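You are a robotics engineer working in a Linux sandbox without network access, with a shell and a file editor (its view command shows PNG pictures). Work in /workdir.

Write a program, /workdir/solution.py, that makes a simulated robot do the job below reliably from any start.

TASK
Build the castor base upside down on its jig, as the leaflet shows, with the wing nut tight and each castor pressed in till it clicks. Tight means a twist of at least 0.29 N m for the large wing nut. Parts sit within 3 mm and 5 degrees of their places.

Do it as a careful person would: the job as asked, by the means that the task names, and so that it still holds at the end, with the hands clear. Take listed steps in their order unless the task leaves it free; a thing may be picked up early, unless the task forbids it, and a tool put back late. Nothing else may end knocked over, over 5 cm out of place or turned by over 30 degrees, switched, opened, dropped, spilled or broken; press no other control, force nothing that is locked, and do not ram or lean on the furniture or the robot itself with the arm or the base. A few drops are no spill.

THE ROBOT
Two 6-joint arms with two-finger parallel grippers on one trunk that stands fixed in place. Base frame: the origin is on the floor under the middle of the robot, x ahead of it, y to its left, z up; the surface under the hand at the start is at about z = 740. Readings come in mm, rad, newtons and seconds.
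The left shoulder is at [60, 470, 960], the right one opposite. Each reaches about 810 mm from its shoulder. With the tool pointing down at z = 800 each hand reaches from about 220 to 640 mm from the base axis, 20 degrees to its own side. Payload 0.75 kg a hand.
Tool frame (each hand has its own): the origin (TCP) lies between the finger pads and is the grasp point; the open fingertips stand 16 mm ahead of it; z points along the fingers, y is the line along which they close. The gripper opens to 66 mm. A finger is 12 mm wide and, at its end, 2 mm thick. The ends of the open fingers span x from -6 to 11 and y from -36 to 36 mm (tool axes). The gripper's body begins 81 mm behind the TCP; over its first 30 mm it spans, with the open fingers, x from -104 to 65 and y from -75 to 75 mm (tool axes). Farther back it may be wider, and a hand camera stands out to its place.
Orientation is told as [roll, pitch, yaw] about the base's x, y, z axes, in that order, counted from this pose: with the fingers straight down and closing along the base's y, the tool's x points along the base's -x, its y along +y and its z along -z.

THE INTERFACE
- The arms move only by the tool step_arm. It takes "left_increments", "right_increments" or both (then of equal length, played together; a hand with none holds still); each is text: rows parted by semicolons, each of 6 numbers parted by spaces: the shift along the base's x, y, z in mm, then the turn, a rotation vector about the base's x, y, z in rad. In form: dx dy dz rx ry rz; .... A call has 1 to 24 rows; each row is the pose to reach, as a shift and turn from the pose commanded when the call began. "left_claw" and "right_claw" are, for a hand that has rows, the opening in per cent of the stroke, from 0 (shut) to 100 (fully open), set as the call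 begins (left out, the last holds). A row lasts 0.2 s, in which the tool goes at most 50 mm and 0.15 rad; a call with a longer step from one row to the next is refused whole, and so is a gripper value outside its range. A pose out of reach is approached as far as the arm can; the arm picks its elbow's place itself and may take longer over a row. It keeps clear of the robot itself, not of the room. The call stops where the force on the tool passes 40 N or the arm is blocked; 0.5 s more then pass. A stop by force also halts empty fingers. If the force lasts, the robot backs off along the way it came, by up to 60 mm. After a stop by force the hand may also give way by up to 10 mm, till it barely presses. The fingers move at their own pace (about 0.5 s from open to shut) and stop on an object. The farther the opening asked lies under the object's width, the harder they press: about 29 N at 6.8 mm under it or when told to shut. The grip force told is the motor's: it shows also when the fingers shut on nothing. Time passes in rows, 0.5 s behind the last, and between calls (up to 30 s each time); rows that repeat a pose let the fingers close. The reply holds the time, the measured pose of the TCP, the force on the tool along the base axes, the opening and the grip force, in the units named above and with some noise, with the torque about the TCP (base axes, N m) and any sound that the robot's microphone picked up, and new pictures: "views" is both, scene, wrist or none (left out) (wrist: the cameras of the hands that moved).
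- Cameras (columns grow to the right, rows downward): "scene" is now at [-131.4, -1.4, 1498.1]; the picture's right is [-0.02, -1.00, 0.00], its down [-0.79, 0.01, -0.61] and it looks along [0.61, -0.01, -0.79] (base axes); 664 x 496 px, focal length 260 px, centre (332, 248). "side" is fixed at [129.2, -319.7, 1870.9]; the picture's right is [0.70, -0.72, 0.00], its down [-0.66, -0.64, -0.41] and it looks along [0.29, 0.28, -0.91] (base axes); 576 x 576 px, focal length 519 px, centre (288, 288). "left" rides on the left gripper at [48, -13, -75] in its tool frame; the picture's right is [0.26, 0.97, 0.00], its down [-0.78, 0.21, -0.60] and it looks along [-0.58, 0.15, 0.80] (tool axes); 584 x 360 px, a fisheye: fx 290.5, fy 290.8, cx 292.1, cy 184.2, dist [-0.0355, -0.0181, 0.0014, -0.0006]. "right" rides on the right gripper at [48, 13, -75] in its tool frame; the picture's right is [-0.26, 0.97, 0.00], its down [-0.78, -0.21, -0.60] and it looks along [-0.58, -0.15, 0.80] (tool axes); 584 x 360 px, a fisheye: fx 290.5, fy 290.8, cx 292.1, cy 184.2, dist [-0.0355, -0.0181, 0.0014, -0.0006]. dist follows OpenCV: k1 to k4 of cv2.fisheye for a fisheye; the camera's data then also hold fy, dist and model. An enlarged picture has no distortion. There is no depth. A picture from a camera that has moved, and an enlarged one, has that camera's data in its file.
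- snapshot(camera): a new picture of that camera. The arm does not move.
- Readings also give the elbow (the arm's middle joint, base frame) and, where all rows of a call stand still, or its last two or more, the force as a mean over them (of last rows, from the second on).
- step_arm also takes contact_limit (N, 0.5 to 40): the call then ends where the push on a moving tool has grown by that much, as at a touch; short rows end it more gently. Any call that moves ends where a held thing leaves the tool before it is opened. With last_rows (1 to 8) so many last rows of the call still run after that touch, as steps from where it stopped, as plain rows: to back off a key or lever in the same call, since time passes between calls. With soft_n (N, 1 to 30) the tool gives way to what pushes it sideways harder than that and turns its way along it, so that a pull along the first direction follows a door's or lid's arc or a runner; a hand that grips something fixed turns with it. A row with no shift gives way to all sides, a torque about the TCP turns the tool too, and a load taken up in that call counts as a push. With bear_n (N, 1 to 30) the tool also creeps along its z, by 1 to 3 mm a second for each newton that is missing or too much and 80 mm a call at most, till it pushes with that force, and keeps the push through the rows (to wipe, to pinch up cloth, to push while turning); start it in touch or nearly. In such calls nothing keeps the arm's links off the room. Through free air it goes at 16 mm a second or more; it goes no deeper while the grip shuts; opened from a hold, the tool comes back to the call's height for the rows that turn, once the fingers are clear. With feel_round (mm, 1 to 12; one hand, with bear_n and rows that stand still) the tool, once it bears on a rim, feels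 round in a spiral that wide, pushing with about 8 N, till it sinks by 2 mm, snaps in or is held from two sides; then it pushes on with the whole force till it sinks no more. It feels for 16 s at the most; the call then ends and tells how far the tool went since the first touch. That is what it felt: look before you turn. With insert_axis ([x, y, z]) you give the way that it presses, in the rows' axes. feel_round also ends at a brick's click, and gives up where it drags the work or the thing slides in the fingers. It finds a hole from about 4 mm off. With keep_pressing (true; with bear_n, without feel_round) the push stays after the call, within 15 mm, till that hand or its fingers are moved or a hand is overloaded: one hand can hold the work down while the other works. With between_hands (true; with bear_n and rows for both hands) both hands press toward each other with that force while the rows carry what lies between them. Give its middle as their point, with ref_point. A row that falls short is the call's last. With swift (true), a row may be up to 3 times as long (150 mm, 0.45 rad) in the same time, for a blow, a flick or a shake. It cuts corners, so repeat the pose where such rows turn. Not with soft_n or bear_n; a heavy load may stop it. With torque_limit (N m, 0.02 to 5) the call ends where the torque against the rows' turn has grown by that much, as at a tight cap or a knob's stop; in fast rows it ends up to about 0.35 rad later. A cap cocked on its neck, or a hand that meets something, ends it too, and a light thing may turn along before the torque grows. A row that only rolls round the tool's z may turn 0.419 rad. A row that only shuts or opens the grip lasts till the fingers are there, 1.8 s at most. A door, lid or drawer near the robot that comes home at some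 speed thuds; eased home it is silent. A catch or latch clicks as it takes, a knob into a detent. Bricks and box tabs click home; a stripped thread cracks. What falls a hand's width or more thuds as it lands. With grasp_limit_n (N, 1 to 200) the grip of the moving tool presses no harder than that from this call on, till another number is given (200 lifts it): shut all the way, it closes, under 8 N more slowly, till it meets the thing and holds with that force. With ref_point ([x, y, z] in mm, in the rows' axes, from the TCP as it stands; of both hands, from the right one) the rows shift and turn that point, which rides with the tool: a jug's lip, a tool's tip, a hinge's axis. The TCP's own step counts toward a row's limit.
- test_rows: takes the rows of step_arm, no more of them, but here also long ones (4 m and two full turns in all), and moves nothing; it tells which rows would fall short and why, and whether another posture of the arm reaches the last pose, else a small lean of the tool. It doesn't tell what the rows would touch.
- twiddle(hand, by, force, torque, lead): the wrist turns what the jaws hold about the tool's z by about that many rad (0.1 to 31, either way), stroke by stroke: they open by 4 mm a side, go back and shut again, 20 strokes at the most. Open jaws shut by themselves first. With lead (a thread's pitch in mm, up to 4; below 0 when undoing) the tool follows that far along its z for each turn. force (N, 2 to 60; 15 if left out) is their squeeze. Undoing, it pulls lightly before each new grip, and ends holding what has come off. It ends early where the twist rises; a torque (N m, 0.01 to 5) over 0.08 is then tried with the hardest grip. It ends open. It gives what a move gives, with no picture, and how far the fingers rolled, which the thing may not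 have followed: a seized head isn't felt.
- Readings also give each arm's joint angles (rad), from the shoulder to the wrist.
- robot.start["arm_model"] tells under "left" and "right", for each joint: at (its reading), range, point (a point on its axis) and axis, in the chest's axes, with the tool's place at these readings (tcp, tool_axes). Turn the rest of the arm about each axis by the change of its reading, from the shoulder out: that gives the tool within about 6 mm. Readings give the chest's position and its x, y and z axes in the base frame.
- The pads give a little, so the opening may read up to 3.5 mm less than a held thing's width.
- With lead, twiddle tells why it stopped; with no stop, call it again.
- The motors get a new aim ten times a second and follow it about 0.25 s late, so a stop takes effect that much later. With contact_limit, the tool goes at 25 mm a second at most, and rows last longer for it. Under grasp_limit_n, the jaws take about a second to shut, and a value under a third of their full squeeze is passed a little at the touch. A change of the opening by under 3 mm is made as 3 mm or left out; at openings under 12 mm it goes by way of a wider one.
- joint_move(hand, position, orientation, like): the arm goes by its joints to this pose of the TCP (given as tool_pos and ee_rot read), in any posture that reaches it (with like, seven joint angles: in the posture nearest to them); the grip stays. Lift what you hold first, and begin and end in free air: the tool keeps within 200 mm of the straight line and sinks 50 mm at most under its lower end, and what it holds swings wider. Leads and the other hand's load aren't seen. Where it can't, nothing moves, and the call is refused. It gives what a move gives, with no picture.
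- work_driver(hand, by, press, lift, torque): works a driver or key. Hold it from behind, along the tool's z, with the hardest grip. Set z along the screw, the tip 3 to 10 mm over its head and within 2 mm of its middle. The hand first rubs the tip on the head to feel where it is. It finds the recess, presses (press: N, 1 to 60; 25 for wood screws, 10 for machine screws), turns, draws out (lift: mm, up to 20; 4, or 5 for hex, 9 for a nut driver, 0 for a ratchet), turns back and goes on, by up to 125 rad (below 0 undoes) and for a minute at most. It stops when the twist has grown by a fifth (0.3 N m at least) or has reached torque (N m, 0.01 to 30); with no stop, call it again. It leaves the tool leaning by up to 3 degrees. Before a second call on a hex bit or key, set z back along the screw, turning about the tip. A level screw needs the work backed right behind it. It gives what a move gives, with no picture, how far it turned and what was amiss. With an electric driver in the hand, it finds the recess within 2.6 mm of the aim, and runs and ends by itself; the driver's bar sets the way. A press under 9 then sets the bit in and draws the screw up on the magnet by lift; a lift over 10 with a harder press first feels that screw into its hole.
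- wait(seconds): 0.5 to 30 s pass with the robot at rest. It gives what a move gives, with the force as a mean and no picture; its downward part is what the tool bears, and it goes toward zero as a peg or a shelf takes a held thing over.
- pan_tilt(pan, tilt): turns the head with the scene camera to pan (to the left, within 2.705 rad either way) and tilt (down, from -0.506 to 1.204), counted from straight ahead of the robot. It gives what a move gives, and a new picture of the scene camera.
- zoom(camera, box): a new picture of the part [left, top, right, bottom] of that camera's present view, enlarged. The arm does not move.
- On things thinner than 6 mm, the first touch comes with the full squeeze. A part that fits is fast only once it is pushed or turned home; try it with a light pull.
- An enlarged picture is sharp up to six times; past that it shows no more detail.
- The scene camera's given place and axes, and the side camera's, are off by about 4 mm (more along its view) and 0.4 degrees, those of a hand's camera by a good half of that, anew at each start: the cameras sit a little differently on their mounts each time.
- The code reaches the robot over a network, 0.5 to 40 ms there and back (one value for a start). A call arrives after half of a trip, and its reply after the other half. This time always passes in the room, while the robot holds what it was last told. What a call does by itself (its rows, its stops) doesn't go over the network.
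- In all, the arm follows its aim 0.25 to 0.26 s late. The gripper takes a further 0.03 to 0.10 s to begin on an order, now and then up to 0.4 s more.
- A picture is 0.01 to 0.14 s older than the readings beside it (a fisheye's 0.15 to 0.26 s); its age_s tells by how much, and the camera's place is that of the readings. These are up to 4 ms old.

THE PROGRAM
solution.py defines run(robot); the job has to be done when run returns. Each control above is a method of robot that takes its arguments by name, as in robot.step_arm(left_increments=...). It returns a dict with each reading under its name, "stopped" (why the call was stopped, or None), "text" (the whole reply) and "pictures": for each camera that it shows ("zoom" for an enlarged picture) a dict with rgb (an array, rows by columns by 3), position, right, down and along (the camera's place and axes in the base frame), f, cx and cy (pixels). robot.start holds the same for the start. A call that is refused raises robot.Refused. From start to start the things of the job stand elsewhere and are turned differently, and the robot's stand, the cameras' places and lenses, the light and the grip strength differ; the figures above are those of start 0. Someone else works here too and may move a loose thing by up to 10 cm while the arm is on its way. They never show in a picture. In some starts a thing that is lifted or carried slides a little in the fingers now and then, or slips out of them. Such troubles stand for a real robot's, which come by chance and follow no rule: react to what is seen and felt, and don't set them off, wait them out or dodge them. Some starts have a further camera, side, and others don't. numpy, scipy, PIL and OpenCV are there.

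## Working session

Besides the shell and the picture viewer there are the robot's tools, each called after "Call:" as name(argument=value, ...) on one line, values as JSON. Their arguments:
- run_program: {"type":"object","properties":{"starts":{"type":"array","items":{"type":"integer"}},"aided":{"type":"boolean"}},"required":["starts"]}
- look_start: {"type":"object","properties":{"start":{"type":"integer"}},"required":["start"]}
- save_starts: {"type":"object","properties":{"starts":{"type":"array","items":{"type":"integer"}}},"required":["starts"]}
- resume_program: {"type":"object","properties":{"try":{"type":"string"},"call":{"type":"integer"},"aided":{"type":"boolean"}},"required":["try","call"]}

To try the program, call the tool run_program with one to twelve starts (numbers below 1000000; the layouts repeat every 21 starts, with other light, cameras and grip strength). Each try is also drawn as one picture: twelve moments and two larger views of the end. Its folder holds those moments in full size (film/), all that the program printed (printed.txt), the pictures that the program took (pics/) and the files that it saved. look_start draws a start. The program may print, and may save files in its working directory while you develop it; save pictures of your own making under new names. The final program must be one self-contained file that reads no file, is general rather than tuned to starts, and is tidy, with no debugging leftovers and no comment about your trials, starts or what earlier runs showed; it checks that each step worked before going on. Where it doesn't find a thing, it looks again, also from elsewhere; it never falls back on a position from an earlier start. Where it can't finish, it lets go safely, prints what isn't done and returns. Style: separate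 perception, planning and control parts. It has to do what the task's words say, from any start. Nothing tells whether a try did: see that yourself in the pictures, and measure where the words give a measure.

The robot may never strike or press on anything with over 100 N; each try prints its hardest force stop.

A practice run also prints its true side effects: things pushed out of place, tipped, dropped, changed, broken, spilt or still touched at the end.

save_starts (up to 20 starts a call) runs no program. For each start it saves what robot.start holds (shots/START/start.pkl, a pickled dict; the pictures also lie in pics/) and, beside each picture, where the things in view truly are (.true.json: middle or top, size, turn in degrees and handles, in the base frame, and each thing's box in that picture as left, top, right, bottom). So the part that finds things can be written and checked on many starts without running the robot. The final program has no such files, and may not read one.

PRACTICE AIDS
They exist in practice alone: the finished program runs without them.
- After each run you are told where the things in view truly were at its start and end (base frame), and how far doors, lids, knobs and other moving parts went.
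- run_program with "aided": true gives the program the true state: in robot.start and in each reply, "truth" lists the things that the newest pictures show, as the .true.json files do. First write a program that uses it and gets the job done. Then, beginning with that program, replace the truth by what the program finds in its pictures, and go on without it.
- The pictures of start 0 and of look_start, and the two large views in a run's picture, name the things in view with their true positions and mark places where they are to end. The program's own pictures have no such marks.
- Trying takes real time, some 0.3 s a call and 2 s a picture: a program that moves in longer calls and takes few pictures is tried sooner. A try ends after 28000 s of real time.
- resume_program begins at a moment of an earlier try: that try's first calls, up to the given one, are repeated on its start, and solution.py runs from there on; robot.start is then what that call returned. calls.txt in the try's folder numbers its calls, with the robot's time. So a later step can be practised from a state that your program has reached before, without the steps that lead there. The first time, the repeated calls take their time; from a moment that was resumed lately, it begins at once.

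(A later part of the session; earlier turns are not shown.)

```bash
cd /workdir; cat src/22_search.py src/23_survey.py
```

```text
BINS, SAMPLES, NEUTRAL = 8, 96, 70      # edge directions; samples of a sketch; a hidden edge's score


def sketch(shape, eye):
    """A fixed number of the edge samples that an eye in the shape's frame sees."""
    sight = eye - shape.middle
    distance = math.sqrt(sight @ sight)
    key = (*(sight * 9 / distance).round(), round(math.log(distance)))
    if key not in shape.sketches:
        places, tangents, _ = shape.facing(eye)
        seen = np.flatnonzero(~hidden(eye, places, [(shape, np.eye(4))]))
        chosen = seen[np.linspace(0, len(seen) - 1, SAMPLES).astype(int)]
        shape.sketches[key] = np.c_[places[chosen], tangents[chosen]]
    return shape.sketches[key]


def outlined(view, clouds, grow=0):
    """The pixels within the outline of any of some clouds of points."""
    mask = np.zeros(view.size[::-1], np.uint8)
    for points in clouds:
        outline = cv2.convexHull(view.project(points).clip(-9000, 9000).round().astype(np.int32))
        cv2.fillConvexPoly(mask, outline, 1)
        if grow:
            cv2.polylines(mask, [outline], True, 1, 2 * grow)
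    return mask > 0


def silhouette(view, bodies, grow=0):
    return outlined(view, [apply(b.pose, s.points) for b in bodies for s in b.shape.solids], grow)


def round_kernel(radius):
    return cv2.getStructuringElement(cv2.MORPH_ELLIPSE, (2 * radius + 1,) * 2)


class EdgeMap:
    """How well each pixel of a view lies on an edge, for each direction that the edge may have.

    The coarse layers forgive a miss of SLACK pixels, the fine ones of about one.
    """

    SLACK = 4

    def __init__(self, view):
        self.view, fine, coarse = view, [], []
        for angle in np.arange(BINS) * math.pi / BINS:
            x, y = math.cos(angle), math.sin(angle)
            mix = np.array([[4 * x * x - 3, 8 * x * y, 4 * y * y - 3]], np.float32)
            energy = np.maximum(cv2.transform(view.tensor(1.2), mix), 0)
            across = np.zeros((3, 3), np.uint8)
            across[1, 1] = across[1 + round(y), 1 + round(x)] = across[1 - round(y), 1 - round(x)] = 1
            energy *= energy >= cv2.dilate(energy, across)
            ridges = (energy / (energy + (1.2 * FAINT) ** 2) * 255).astype(np.uint8)
            near = cv2.dilate(ridges, round_kernel(1))
            fine.append(np.maximum(near, cv2.dilate(ridges, round_kernel(2)) // 2))
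            coarse.append(cv2.dilate(ridges, round_kernel(self.SLACK)))
        self.fine, self.coarse = np.array(fine), np.array(coarse)

    def blank(self, mask):
        self.fine[:, mask] = self.coarse[:, mask] = NEUTRAL

    def erase(self, body):
        """Takes out a body's own edges, but not those of what may lie on it."""
        places, tangents, _ = visible_edges(self.view, body)
        pixels, normals, local = edge_pixels(self.view, body, places, tangents)
        along = normals[:, ::-1] * [1, -1] * self.view.f / local[:, 2:] * body.shape.step * 0.6
        strokes = np.stack([pixels - along, pixels + along], 1).round().astype(np.int32)
        for k in range(BINS):
            near = abs(normals @ [math.cos(k * math.pi / BINS), math.sin(k * math.pi / BINS)]) > 0.8
            for layer, width in ((self.fine[k], 5), (self.coarse[k], 2 * self.SLACK + 2)):
                mask = cv2.polylines(np.zeros_like(layer), strokes[near], False, 1, width)
                np.minimum(layer, NEUTRAL, out=layer, where=mask > 0)

    def scores(self, layers, shape, poses, offsets):
        """How well the shape matches at each pose (rows) when shifted by each offset (pixels)."""
        view = self.view
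        relative = inverse(view.camera.pose) @ poses
        eyes = -np.einsum("tab,ta->tb", relative[:, :3, :3], relative[:, :3, 3])
        samples = np.array([sketch(shape, eye) for eye in eyes])
        axes = relative[:, :3, :3].transpose(0, 2, 1)
        local, along = samples[..., :3] @ axes + relative[:, None, :3, 3], samples[..., 3:] @ axes
        flat = (local[..., :2] / np.maximum(local[..., 2:], 1)).clip(-2, 2)
        way = along[..., :2] - flat * along[..., 2:]
        bins = (np.arctan2(way[..., 0], -way[..., 1]) / math.pi * BINS).round().astype(int) % BINS
        pixels = (flat * view.f + view.centre).round().astype(int)
        low = pixels.min((0, 1)) + offsets.min(0)
        size = pixels.max((0, 1)) + offsets.max(0) - low + 1
        window = np.full((BINS, size[1], size[0]), NEUTRAL, np.uint8)
        a, b = np.clip(low, 0, view.size), np.clip(low + size, 0, view.size)
        if (b > a).all():
            window[:, a[1] - low[1]:b[1] - low[1], a[0] - low[0]:b[0] - low[0]] = (
                layers[:, a[1]:b[1], a[0]:b[0]])
        starts = (bins * size[1] + pixels[..., 1] - low[1]) * size[0] + pixels[..., 0] - low[0]
        steps, window = offsets[:, 1] * size[0] + offsets[:, 0], window.ravel()
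        return np.array([window.take(start[:, None] + steps).sum(0, np.uint16)
                         for start in starts]) / (255.0 * SAMPLES)

    def placed(self, shape, rests, pixel, level):
        """The rests, on a level, moved so that the shape's middle shows at a pixel."""
        poses, middles = rests.copy(), rests[:, :3, :3] @ shape.middle + rests[:, :3, 3]
        pixels = np.broadcast_to(pixel, (len(rests), 2))
        poses[:, :3, 3] += self.view.on_level(pixels, level + middles[:, 2:]) - middles
        return poses

    def search(self, shape, rests, region, count, level=TABLE):
        """The best matches with the shape's middle in a region: for each, its score and poses.

        rests are the poses that the shape may have over the origin of its support.
        """
        stride, found = self.SLACK + 1, []
        spots = np.argwhere(region[::stride, ::stride])[:, ::-1] * stride
        tiles = spots // round(0.1 * self.view.f) @ [1, 1000]
        for tile in np.unique(tiles):
            own = spots[tiles == tile]
            anchor = own.mean(0).round().astype(int)
            scores = self.scores(self.coarse, shape, self.placed(shape, rests, anchor, level), own - anchor)
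            best = scores.max(0)
            while best.max() > 0.5:
                k = best.argmax()
                near = np.linalg.norm(own - own[k], axis=1) < 2.5 * stride
                found.append((best[k], own[k], rests[np.argsort(-scores[:, near].max(1))[:10]]))
                best[near] = 0
        found.sort(key=lambda match: -match[0])
        matches = [self.sharpen(shape, likely, spot, level) for _, spot, likely in found[:count]]
        return sorted(matches, key=lambda match: -match[0])

    def sharpen(self, shape, rests, spot, level):
        """The best score in the fine layers near a spot, and the few poses that come close to it."""
        scale = self.view.f / norm(self.view.on_level(spot, level) - self.view.camera.pose[:3, 3])
        spins = np.array([0, -1, 1, -2, 2]) * 2.5 / (shape.radius * scale)
        rests = np.concatenate([turn(EZ, spin) @ rests for spin in spins])
        offsets = np.argwhere(round_kernel(11)) - 11
        scores = self.scores(self.fine, shape, self.placed(shape, rests, spot, level), offsets)
        best = scores.max(1).reshape(len(spins), -1)
        order = np.argsort(-best.max(0))[:3]
        order = order[best.max(0)[order] > best.max() - 0.04]
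        chosen = best.argmax(0)[order] * best.shape[1] + order
        return best.max(), self.placed(shape, rests[chosen], spot + offsets[scores[chosen].argmax(1)], level)


def resting(shape, ups, turns, symmetry=1):
    """The poses of a shape on a level support: each of its directions in ups on top, at each turn."""
    poses = []
    for up in map(unit, ups):
        level = swing(up, EZ) if up[2] > -0.999 else rot(EX * math.pi)
        height = -(shape.points @ up).min()
        poses += [frame(rot(EZ * k * 2 * math.pi / turns / symmetry) @ level, height * EZ)
                  for k in range(turns)]
    return np.array(poses)


def stitch(pictures):
    """One picture out of enlarged parts of the same camera's view."""
    f = pictures[0]["f"]
    boxes = np.array([np.r_[-p["cx"], -p["cy"], np.shape(p["rgb"])[1] - p["cx"],
                            np.shape(p["rgb"])[0] - p["cy"]] * f / p["f"] for p in pictures])
    low = boxes[:, :2].min(0) + 2
    size = (boxes[:, 2:].max(0) - 2 - low).astype(int)
    rgb = np.zeros((size[1], size[0], 3), np.uint8)
    for picture, box in zip(pictures, boxes):
        scale = f / picture["f"]
        cv2.warpAffine(np.ascontiguousarray(picture["rgb"]),
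                       np.c_[np.eye(2) * scale, box[:2] - low + (scale - 1) / 2],
                       tuple(size), rgb, cv2.INTER_LINEAR, cv2.BORDER_TRANSPARENT)
    return dict(pictures[0], rgb=rgb, cx=-low[0], cy=-low[1])


class Colours:
    """A view's colours, as they differ from that of the bare work top round the jig."""

    def __init__(self, view, centre):
        colour = np.log(cv2.GaussianBlur(view.rgb.astype(np.float32), (0, 0), 2) + 10)
        ring = [apply(shift(centre) @ turn(EZ, angle * DEG), [radius, 0, 0])
                for angle in range(55, 306, 5) for radius in (240, 270, 300)]
        pixels = view.project(np.array(ring))
        columns, rows = pixels[view.contains(pixels)].astype(int).T
        usual = np.median(colour[rows, columns], 0)
        colour -= usual
        self.light, self.warmth = colour.mean(2), colour[..., 0] - colour[..., 2]
        tint = np.linalg.norm(colour - self.light[..., None], axis=2) / max(norm(usual - usual.mean()), 0.08)
        self.bare = self.bare_patches(view.tensor(2.0), tint)

    def bare_patches(self, tensor, tint):
        """The smooth patches that have the work top's colour."""
        smooth = (tensor[..., 0] + tensor[..., 2] < FAINT ** 2) & (tint < 1.1)
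        labels = cv2.connectedComponents(smooth.astype(np.uint8), connectivity=4)[1]
        area = np.bincount(labels.ravel())
        tint, light = (np.bincount(labels.ravel(), part.ravel()) / np.maximum(area, 1)
                       for part in (tint, self.light))
        keep = (area > 300) & (tint < 0.55) & (light > -0.6) & (light < 0.25)
        keep[0] = False
        return keep[labels]

    def like(self, shape):
        """The pixels that have a colour which a part may have."""
        darkest, lightest, coldest, warmest = TONES[shape]
        return ((self.light > darkest) & (self.light < lightest) & ~self.bare
                & (self.warmth > coldest) & (self.warmth < warmest))


def all_round(count):
    """Directions that are spread evenly over the sphere."""
    rise = (np.arange(count) + 0.5) / count * 2 - 1
    angles = np.arange(count) * math.pi * (3 - math.sqrt(5))
    return np.c_[np.sqrt(1 - rise ** 2)[:, None] * np.c_[np.cos(angles), np.sin(angles)], rise]


def pitched(step):
    """Directions all round in a shape's x-z plane."""
    return [(math.sin(angle * DEG), 0, math.cos(angle * DEG)) for angle in range(0, 360, step)]


COUNTS = {LEG: 5, DISC: 1, CASTOR: 5, WASHER: 1, BUSH: 5, NUT: 1}       # large parts first
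TONES = {LEG: (-3, 3, -0.3, 0.5), DISC: (-1, 1, 0.65, 3), CASTOR: (-3, -0.25, -0.1, 0.5),
         WASHER: (-0.3, 1, 0, 0.6), BUSH: (-0.25, 3, 0.05, 0.6), NUT: (-1, 1, -0.3, 0.6)}
USUAL_RESTS = {
    LEG: resting(LEG, [EZ], 72), DISC: resting(DISC, [EZ], 1), CASTOR: resting(CASTOR, [EY, -EY], 24),
    BUSH: np.r_[resting(BUSH, [EZ, -EZ], 1), resting(BUSH, [(1, 0, 0.2)], 18)],
    NUT: resting(NUT, [EZ], 12, 2), WASHER: resting(WASHER, [EZ], 1)}
ODD_RESTS = {
    LEG: resting(LEG, [EY, -EY, (0.07, 0, -1), (0.15, 0, 1), (-0.15, 0, 1)], 72),
    DISC: resting(DISC, [(0.2, 0, 1), (0.4, 0, 1), (0.36, 0, -1), -EZ], 12),
    CASTOR: resting(CASTOR, [*pitched(15), *all_round(40)], 18),
    BUSH: resting(BUSH, pitched(20)[1:9], 18), NUT: resting(NUT, all_round(40), 14),
    WASHER: resting(WASHER, [(0.3, 0, 1), (0.7, 0, 1)], 10)}
LOOK_ALIKES = {     # turns of a part that leave most of its outline as it is
    CASTOR: [shift(AXLE) @ turn(EY, k * 15 * DEG) @ turn(EZ, flip) @ shift(-AXLE)
             for k in range(24) for flip in (0, math.pi)]}
FIXTURE_RESTS = {RACK: resting(RACK, [EZ], 120, 2), PEG_BOARD: resting(PEG_BOARD, [EZ], 120, 2),
                 STAND: resting(STAND, [EZ], 8, 4)}


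def observe(view, shape, pose, spread, covers=(), reach=0, widths=(5, 3, 2, 1.3, 1, 1)):
    """A shape fitted to a view, from a pose that may be off by reach, among some other bodies."""
    body, others = Body(pose, spread, shape), view.covers
    view.covers = others + [(cover.shape, cover.pose, False) for cover in covers]
    if reach:
        depth = apply(inverse(view.camera.pose) @ pose, shape.middle)[2]
        offset, _ = best_offset(view, [body], reach * view.f / depth)
        body.pose = shift(view.camera.pose[:3, :2] @ offset * depth / view.f) @ pose
    fit([(view, [body])], widths)
    view.covers = others
    return body


def best_of(bodies):
    return max(bodies, key=lambda body: body.evidence)


def find_hub(view):
    """The hub on its jig, anywhere before the robot, or None."""
    box = np.array(list(itertools.product((350, 720), (-300, 300), [TABLE + 45])))
    matches = EdgeMap(view).search(HUB, resting(HUB, [EZ], 12, 5), outlined(view, [box]), 6)
    hubs = [observe(view, HUB, pose, level_spread(pose, 8, 8, 0.007, 0.2), widths=(8, 5, 3, 2, 1.3, 1, 1))
            for _, poses in matches[:2] for pose in poses[:1]]
    if not hubs or best_of(hubs).support < 0.55:
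        return None
    pose = best_of(hubs).pose
    place = view.on_level(view.project(pose[:3, 3]), TABLE)
    return Body(frame(rot(EZ * heading(pose[:, 0])), place), shape=HUB)


class Survey:
    """What one view of the work top shows, apart from the things that are known already."""

    def __init__(self, view, known, region, colours):
        self.view, self.known, self.region, self.colours = view, list(known), region.copy(), colours
        self.edges, self.found = EdgeMap(view), []
        for body in known:
            self.explain(body)

    def explain(self, body):
        """Takes a thing out of the search, but not what may lie on a flat one."""
        if body.shape in (HUB, DISC, *FIXTURE_RESTS):
            self.edges.erase(body)
        if body.shape not in (JIG, DISC, *FIXTURE_RESTS):
            mask = silhouette(self.view, [body], 2)
            self.edges.blank(mask)
            self.region &= ~mask

    def fixtures(self):
        for shape, rests in FIXTURE_RESTS.items():
            matches = self.edges.search(shape, rests, self.region, 12)
            bodies = [observe(self.view, shape, poses[0], level_spread(poses[0], 5, 1, 0.004, 0.05),
                              widths=(3, 2, 1.3, 1)) for _, poses in matches[:3]]
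            if bodies and best_of(bodies).support > 0.5:
                self.known.append(best_of(bodies))
                self.explain(self.known[-1])
        return [body for body in self.known if body.shape in FIXTURE_RESTS]

    def strange(self):
        """The pixels that show neither the bare work top nor a thing that is known."""
        return ~self.colours.bare & ~silhouette(self.view, self.known + self.found, 12)

    def parts(self, wanted):
        """Finds up to so many loose parts of each shape, first in their usual rests, then in any."""
        for rests, least in ((USUAL_RESTS, 0.6), (ODD_RESTS, 0.48)):
            for shape, count in wanted.items():
                missing = count - sum(body.shape is shape for body in self.found)
                if missing > 0:
                    self.look_for(shape, rests[shape] if rests is USUAL_RESTS
                                  else np.r_[USUAL_RESTS[shape], rests[shape]], missing, least)
        return self.found

    def likely_region(self, shape, like):
        """Where a part's middle may be: among pixels of its colour, but not on some broad thing."""
        if shape is LEG:
            return self.region & like
        scale = self.view.f / norm(self.view.camera.pose[:3, 3] - self.known[0].centre)
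        broad = cv2.morphologyEx(self.strange().astype(np.uint8), cv2.MORPH_OPEN,
                                 np.ones((round(30 * scale), round(200 * scale)), np.uint8))
        like = like & self.region & (broad == 0)
        return self.region & (cv2.blur(like.astype(np.float32), (round(shape.radius * 0.7 * scale),) * 2) > 0.25)

    def look_for(self, shape, rests, count, least):
        floor, like = Relief(self.known + self.found).widened(-3), self.colours.like(shape)
        matches = self.edges.search(shape, rests, self.likely_region(shape, like), 30 + 8 * count)
        matches = [(score, poses, apply(poses[0], shape.middle)) for score, poses in matches if score > 0.45]
        bodies = []
        while matches and len(bodies) < count + 8 and sum(b.support > 0.62 for b in bodies) < count:
            score, _, place = matches[0]
            same = [norm(other - place) < min(30, shape.radius) for _, _, other in matches]
            rivals = [pose for (other, poses, _), near in zip(matches, same) if near and other > score - 0.06
                      for pose in poses]
            matches = [match for match, near in zip(matches, same) if not near]
            bodies.append(self.examine(shape, rivals[:8], floor))
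            bodies[-1].score = score
            if like[silhouette(self.view, bodies[-1:])].mean() < 0.4:
                bodies[-1].support = 0.0
        print('   ', shape.name, *[f'{b.score:.2f}/{b.support:.2f}' for b in bodies])
        self.rejected = bodies
        for body in sorted(bodies, key=lambda body: -body.support):
            column, row = self.view.project(body.centre).clip(0, self.view.size - 1).astype(int)
            if count > 0 and body.support > least and self.region[row, column]:
                self.found.append(body)
                self.explain(body)
                count -= 1

    def examine(self, shape, poses, floor):
        """The best fit from some matches, and from the turns of that fit that look much like it."""
        covers = self.known + self.found
        body = best_of(self.settled(shape, pose, floor, covers) for pose in poses)
        if shape in LOOK_ALIKES and body.support > 0.42:
            turned = [observe(self.view, shape, body.pose @ change, None, covers, widths=(1.5,))
                      for change in LOOK_ALIKES[shape]]
            turned.sort(key=lambda other: -other.evidence)
            body = best_of([body] + [self.settled(shape, other.pose, floor, covers) for other in turned[:3]])
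        return body

    def settled(self, shape, pose, floor, covers):
        """Fits a match, once it is moved along its ray till it lies on what is under it."""
        ray = self.view.camera.pose[:3, 3] - apply(pose, shape.middle)
        moves = np.outer(np.arange(-30, 90), ray / ray[2])
        points = apply(pose, shape.points) + moves[:, None]
        clear = (points[..., 2] - floor[Relief.cells(points)]).min(1) > -0.8
        pose = shift(moves[clear.argmax()]) @ pose
        return observe(self.view, shape, pose, level_spread(pose, 4, 1.5, 0.06, 0.2), covers,
                       widths=(3, 2, 1.3, 1, 1))
```

```bash
cd /workdir; cat src/25_calib.py src/30_kin.py src/40_arm.py
```

```text
def find_mount(view, mount, fingers):
    """The camera's pose in the tool's frame, from the fingers' outlines in its picture."""
    own = View.__new__(View)
    own.__dict__.update(view.__dict__, covers=[])
    own.camera = Body(mount, [2.5, 2.5, 2.5, 0.004, 0.004, 0.004])
    offset = best_offset(own, fingers, 0.06 * own.f)[0] / own.f
    own.camera.pose = mount @ shift(*(-90 * offset), 0)
    fit([(own, fingers)])
    return own.camera if min(finger.support for finger in fingers) > 0.4 else None


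def find_camera(view, hub, doubt):
    """Fits the view's camera, whose aim may be off by up to doubt, to the hub on its jig."""
    told, best = view.camera.pose, (0.0, None)
    for roll in (0.0, 0.05, -0.05, 0.1, -0.1)[:1 + 2 * round(doubt / 0.1)]:
        view.camera = Body(told, [20, 20, 20, 0.1, 0.1, 0.1])
        view.camera.pose = told @ turn(EZ, roll)
        aim_camera(view, [hub], doubt * view.f)
        fit([(view, [hub])], (8, 6, 4, 3, 2, 1.3, 1, 1))
        best = max(best, (hub.support, view.camera), key=lambda pair: pair[0])
        if best[0] > 0.72:
            break
    view.camera = best[1]
    return best[0] > 0.55


class Calibration:
    """Learns how the arms truly stand, and where the hub is, from their cameras' pictures of it.

    The unknowns of each arm are its joints' offsets, its base and its camera's mount.
    """

    ARM = [3 * DEG] * 6 + [1.5] * 3 + [0.15 * DEG] * 3 + [2.5] * 3 + [0.25 * DEG] * 3
    HUB = [15, 15, 0.1, 1e-4, 1e-4, 0.1]
    NOISE = np.diag(np.square([0.4] * 3 + [0.1 * DEG] * 3))

    def __init__(self, arms, hub):
        self.arms, self.hub, self.hub_guess = arms, hub, hub.pose.copy()
        self.mounts = [arm.mount for arm in arms]
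        self.spread = np.array(self.ARM * len(arms) + self.HUB)
        self.errors = np.zeros(len(self.spread))
        self.sightings = []

    def add(self, arm, camera, of_hub):
        """Notes a fitted camera: its pose in the hub's world, or in the tool's frame."""
        seen = inverse(self.hub.pose) @ camera.pose if of_hub else camera.pose
        noise = camera.covariance + self.NOISE * (1 if of_hub else 0.5)
        self.sightings.append((arm, arm.q if of_hub else None, seen,
                               np.linalg.cholesky(np.linalg.inv(noise)).T))

    def adopt(self, errors):
        for arm, mount, own in zip(self.arms, self.mounts, errors[:-6].reshape(-1, 18)):
            shoulder = arm.chain.shoulder
            arm.chain.offsets = own[:6]
            arm.chain.base = shift(shoulder) @ twist(own[6:12]) @ shift(-shoulder)
            arm.mount = mount @ twist(own[12:])
        self.hub.pose = self.hub_guess @ twist(errors[-6:])

    def misses(self, errors):
        self.adopt(errors)
        back = inverse(self.hub.pose)
        return np.array([weight @ untwist(inverse(seen) @ (
            arm.mount if q is None else back @ arm.chain.forward(q) @ arm.mount))
            for arm, q, seen, weight in self.sightings])

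    def solve(self):
        """Adopts the errors that explain the sightings best; gives each sighting's miss."""
        for _ in range(3):
            misses = self.misses(self.errors)
            slopes = np.stack([self.misses(self.errors + step * 1e-3) - misses
                               for step in np.diag(self.spread)], -1) * 1e3
            step = np.zeros(len(self.spread))
            for count in range(4):
                left = np.linalg.norm(misses + slopes @ step, axis=1)
                trust = 1 / np.sqrt(1 + (left / 4) ** 2) if count else np.ones(len(left))
                rows = (slopes * trust[:, None, None]).reshape(-1, len(step))
                step = -np.linalg.solve(rows.T @ rows + np.eye(len(step)), self.errors / self.spread
                                        + rows.T @ (misses * trust[:, None]).ravel())
            self.errors = self.errors + step * self.spread
        return np.linalg.norm(self.misses(self.errors), axis=1)


# ======================================================================================
# Planning
# ======================================================================================

class Chain:
    """The kinematics of one arm: waist, shoulder, elbow, forearm roll, wrist pitch and roll.

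    Joint angles are always the ones that the motors read; offsets and base say how the arm truly
    stands. The wrist is kept bent to one side, since the arm gets stuck where it is straight.
    """

    UPPER, FORE, HAND = np.array([59.55, 0.0, 300.0]), 300.0, 199.75
    JOINTS = [0, 1, 3, 4, 5, 6]             # the readings have a seventh, unused, joint
    AXES = np.array([EZ, EY, EY, EZ, EY, EZ])

    def __init__(self, model, chest):
        self.shoulder = np.array(chest, float).round() + model["point"][1]
        self.signs = np.where(self.AXES[:, 2] > 0, model["axis"][0][2], 1.0)
        self.low, self.high = np.array(model["range"])[self.JOINTS].T + [[0.06], [-0.06]]
        self.low[2], self.low[4] = 0.2, 0.25
        self.offsets, self.base = np.zeros(6), np.eye(4)

    def links(self, q):
        """The rotation after each joint and the place of each joint; the TCP comes last."""
        turns, rotation = [], np.eye(3)
        for axis, angle in zip(self.AXES, q * self.signs):
            rotation = rotation @ rot(axis * angle)
            turns.append(rotation)
        elbow = self.shoulder + turns[1] @ self.UPPER
        wrist = elbow + turns[2][:, 2] * self.FORE
        tcp = wrist + rotation[:, 2] * self.HAND
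        return np.array(turns), np.array([self.shoulder] * 2 + [elbow] + [wrist] * 3 + [tcp])

    def reading(self, q):
        """The pose that the robot reads at these joint angles."""
        turns, places = self.links(q)
        return frame(turns[5], places[6])

    def forward(self, q):
        """The true pose at these joint angles."""
        return self.base @ self.reading(q + self.offsets)

    def jacobian(self, q):
        turns, places = self.links(q)
        axes = np.einsum("jab,jb->ja", turns, self.AXES) * self.signs[:, None]
        return np.c_[np.cross(axes, places[6] - places[:6]), axes].T

    def angles(self, reading):
        """The joint angles, elbow up, at which the robot reads a pose, or None."""
        wrist = reading[:3, 3] - reading[:3, 2] * self.HAND - self.shoulder
        upper = norm(self.UPPER)
        cosine = (wrist @ wrist - upper ** 2 - self.FORE ** 2) / (2 * upper * self.FORE)
        if abs(cosine) > 1:
            return None
        bend, crank = math.acos(cosine), math.atan2(self.UPPER[0], self.UPPER[2])
        lift = math.atan2(self.FORE * math.sin(bend), upper + self.FORE * cosine)
        waist = heading(wrist)
        shoulder = math.atan2(math.hypot(*wrist[:2]), wrist[2]) - lift - crank
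        rest = (rot(EZ * waist) @ rot(EY * (shoulder + bend + crank))).T @ reading[:3, :3]
        return self.signs * [waist, shoulder, bend + crank, math.atan2(rest[1, 2], rest[0, 2]),
                             math.acos(max(-1.0, min(1.0, rest[2, 2]))),
                             math.atan2(rest[2, 1], -rest[2, 0])]

    def solve(self, pose, spare=0.0):
        """The joint angles that truly reach a pose with some angle to spare, or None."""
        q = self.angles(inverse(self.base) @ pose)
        if q is None:
            return None
        q = q - self.offsets
        return q if (q > self.low + spare).all() and (q < self.high - spare).all() else None


# ======================================================================================
# Control
# ======================================================================================

class Trouble(Exception):
    """A step that did not go as planned."""


class Arm:
    """One arm: where it truly is, and how its soft joints are brought where they should be."""

    PLAY = np.array([0.12, 0.8, 0.45, 0.2, 0.3, 0.25]) * DEG     # a joint trails its aim by this
    GIVE = np.array([0, 2, 1, 3, 2, 0]) * 1e-3 * DEG            # sag for each mm of lever
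    STROKE = 66.0

    def __init__(self, rig, side):
        self.rig, self.side = rig, side
        start = rig.robot.start
        self.chain = Chain(start["arm_model"][side], start["chest position"])
        self.read(start)
        self.mount = inverse(self.chain.reading(self.q)) @ View(start["pictures"][side]).told
        self.bias = np.zeros(6)                     # where the joints rest, beyond their sag
        self.aim = self.q - self.sag(self.q)        # the joint angles that were last commanded
        self.synced = False                         # whether those are known, not just guessed
        self.stopped = None

    def read(self, reply):
        side = self.side
        axes = Rotation.from_euler("xyz", reply[side + "_ee_rot"]).as_matrix() @ DOWN
        coarse = np.array(reply[side + "_joint angles"])[Chain.JOINTS]
        fine = self.chain.angles(frame(axes, reply[side + "_tool_pos"]))
        self.q = fine if fine is not None and abs(fine - coarse).max() < 0.02 else coarse
        self.opening = reply[side + "_grip_width"]
        self.squeeze = reply[side + "_finger_force"]
        self.force = np.array(reply[side + "_ft_force"])
        self.torque = np.array(reply[side + "_torque"])

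    @property
    def pose(self):
        return self.chain.forward(self.q)

    def sag(self, q):
        return self.bias - self.chain.jacobian(q)[2] * self.GIVE

    def send(self, aims, opening=None, **options):
        """Commands a row for each set of joint angles; tells whether all of them ran."""
        if opening is not None:
            options[self.side + "_claw"] = float(np.clip(100 * opening / self.STROKE, 0, 100))
        for first in range(0, len(aims), 24):
            chunk, origin = aims[first:first + 24], self.chain.reading(self.aim)
            rows = [difference(self.chain.reading(aim), origin) for aim in chunk]
            options[self.side + "_increments"] = "; ".join(
                " ".join(f"{value:.4f}" for value in row) for row in rows)
            reply = self.rig.call("step_arm", **options)
            self.stopped = reply["stopped"] or ("out of reach" in reply["text"] and "out of reach")
            if self.stopped:
                self.lose_aim()
                return False
            self.aim = chunk[-1]
        return True

    def lose_aim(self):
        """Takes up from the readings, after the robot has changed the commanded pose itself."""
        self.aim, self.synced = self.q - self.sag(self.q), False

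    def sync(self, q=None):
        """Commands a pose outright, in free air, so that the steps from it are known again."""
        q = self.q if q is None else q
        aim = q - self.sag(q)
        pose = self.chain.reading(aim)
        angles = Rotation.from_matrix(pose[:3, :3] @ DOWN).as_euler("xyz")
        reply = self.rig.call("joint_move", hand=self.side, position=pose[:3, 3].tolist(),
                              orientation=angles.tolist(), like=np.insert(aim, 2, 0).tolist())
        self.aim, self.synced = aim, True
        if reply["stopped"] or abs(self.q - q).max() > 0.1:
            self.lose_aim()

    def follow(self, path, pace=45.0, rest=2, free=True, **options):
        """Takes the joints along a list of angles, leading each by what its friction holds back.

        pace is the longest step of a row; free says that the hand ends in free air, where the
        way the joints trail tells what was truly commanded.
        """
        aims, last = [self.aim], self.q
        held, way = self.q.copy(), np.zeros(6)
        lead = np.clip(self.aim - self.q + self.sag(self.q), -self.PLAY, self.PLAY)
        for goal in path:
            way = np.where(abs(goal - held) > 0.04 * DEG, np.sign(goal - held), 0)
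            held, lead = np.where(way, goal, held), np.where(way, way * self.PLAY, lead * 0.5)
            aims += self.rows_between(aims[-1], goal - self.sag(goal) + lead, last, goal, pace)
            last = goal
        done = self.send(aims[1:] + aims[-1:] * rest, **options)
        if done and free:
            trailing = self.aim - self.q + self.sag(self.q)
            expected = np.where(way, way * self.PLAY, np.clip(trailing, -self.PLAY, self.PLAY))
            self.bias = self.bias + (expected - trailing) * 0.55
        return done

    def rows_between(self, old, new, start, goal, pace):
        """Aims from old to new, so many that the move from start to goal keeps to the pace."""
        count = max(1, math.ceil(norm(difference(*map(self.chain.reading, (goal, start)))[:3])
                                 / pace - 0.1))
        while True:
            aims = [old + (new - old) * k / count for k in range(count + 1)]
            poses = [self.chain.reading(aim) for aim in aims]
            steps = np.array([difference(a, b) for a, b in zip(poses[1:], poses)])
            excess = max(np.linalg.norm(steps[:, :3], axis=1).max() / 48,
                         np.linalg.norm(steps[:, 3:], axis=1).max() / 0.145,
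                         abs(new - old).max() / count / 0.25)
            if excess <= 1:
                return aims[1:]
            count = max(count + 1, int(count * excess))

    def line(self, goal, pace=30.0, **options):
        """Takes the tool straight to a pose."""
        start = self.pose
        step = difference(goal, start)
        count = max(1, math.ceil(max(norm(step[:3]) / min(pace, 36), norm(step[3:]) / 0.11)))
        return self.trace([blend(start, goal, (k + 1) / count) for k in range(count)], **options)

    def trace(self, poses, **options):
        path = [self.chain.solve(pose, -0.04) for pose in poses]
        if any(q is None for q in path) or abs(np.diff([self.q] + path, axis=0)).max() > 1.5:
            raise Trouble("a move is out of reach")
        return self.follow(path, **options)

    def settle(self, goal, across=0.6, along=1.5, lean=0.6 * DEG, tries=5, point=(0, 0, 0)):
        """Nudges the joints till a point of the tool is at its place in the goal."""
        for count in range(tries + 1):
            miss = apply(goal, point) - apply(self.pose, point)
            if (norm(miss[:2]) < across and abs(miss[2]) < along
                    and norm(difference(goal, self.pose)[3:]) < lean):
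                return True
            if count < tries:
                self.follow([self.q + self.nudge(goal, point, across, along, lean)], rest=0)
        return False

    def nudge(self, goal, point, across, along, lean):
        """The joints' step toward a goal, leaving alone those that need not move."""
        pose, jacobian = self.pose, self.chain.jacobian(self.q)
        jacobian[:3] += np.cross(jacobian[3:].T, pose[:3, :3] @ point).T
        miss = np.r_[apply(goal, point) - apply(pose, point), difference(goal, pose)[3:]]
        scale = 1 / np.array([across, across, along, lean, lean, lean])
        jacobian, miss = jacobian * scale[:, None], miss * scale
        jitter = np.linalg.norm(jacobian * self.PLAY * 0.3, axis=0) ** 2
        best, least = np.zeros(6), math.inf
        for moving in map(np.array, itertools.product((False, True), repeat=6)):
            if moving.any():
                step = np.zeros(6)
                step[moving] = np.linalg.lstsq(jacobian[:, moving], miss, rcond=None)[0]
                cost = norm(jacobian @ step - miss) ** 2 + jitter[moving].sum() * 0.3
                if cost < least and abs(step).max() < 0.3:
                    best, least = step, cost
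        return best

    def grip(self, opening, rows=1, **options):
        return self.send([self.aim] * rows, opening, **options)

    def fingers(self):
        """The fingers as bodies in the tool's frame."""
        return [Body(shift(0, side * self.opening / 2, 0), shape=FINGERS[side]) for side in (1, -1)]

    def picture(self, points=None):
        """An enlarged picture from the hand's camera that takes in some points, or the fingers."""
        camera, box = self.pose @ self.mount, np.array([[92.0, 0.0], [492.0, 360.0]])
        if points is not None:
            lens, local = self.rig.robot.start["pictures"][self.side], apply(inverse(camera), points)
            pixels = unit(local[:, :2]) * np.arccos(unit(local)[:, 2:]) * lens["f"] * 0.985
            pixels += [lens["cx"], lens["cy"]]
            middle = (pixels.min(0) + pixels.max(0)) / 2
            size = np.array(np.shape(lens["rgb"])[1::-1])
            half = np.minimum(np.maximum(np.ptp(pixels, axis=0) / 2, 55), [200, size[1] / 2])
            middle = np.clip(middle, half, size - half)
            box = np.array([middle - half, middle + half])
        reply = self.rig.call("zoom", camera=self.side, box=box.ravel().round(1).tolist())
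        view = View(reply["pictures"]["zoom"], Body(camera))
        view.covers = [(b.shape, inverse(self.mount) @ b.pose, True) for b in self.fingers()]
        return view


class Rig:
    """The robot: both arms and the head."""

    def __init__(self, robot):
        self.robot, self.arms, self.text = robot, [], ""
        self.left, self.right = self.arms = [Arm(self, "left"), Arm(self, "right")]

    def call(self, control, **arguments):
        try:
            reply = getattr(self.robot, control)(**arguments)
        except self.robot.Refused as refusal:
            raise Trouble(f"{control} was refused: {refusal}") from refusal
        if "left_tool_pos" in reply:
            self.text = reply["text"]
            for arm in self.arms:
                arm.read(reply)
        return reply
```

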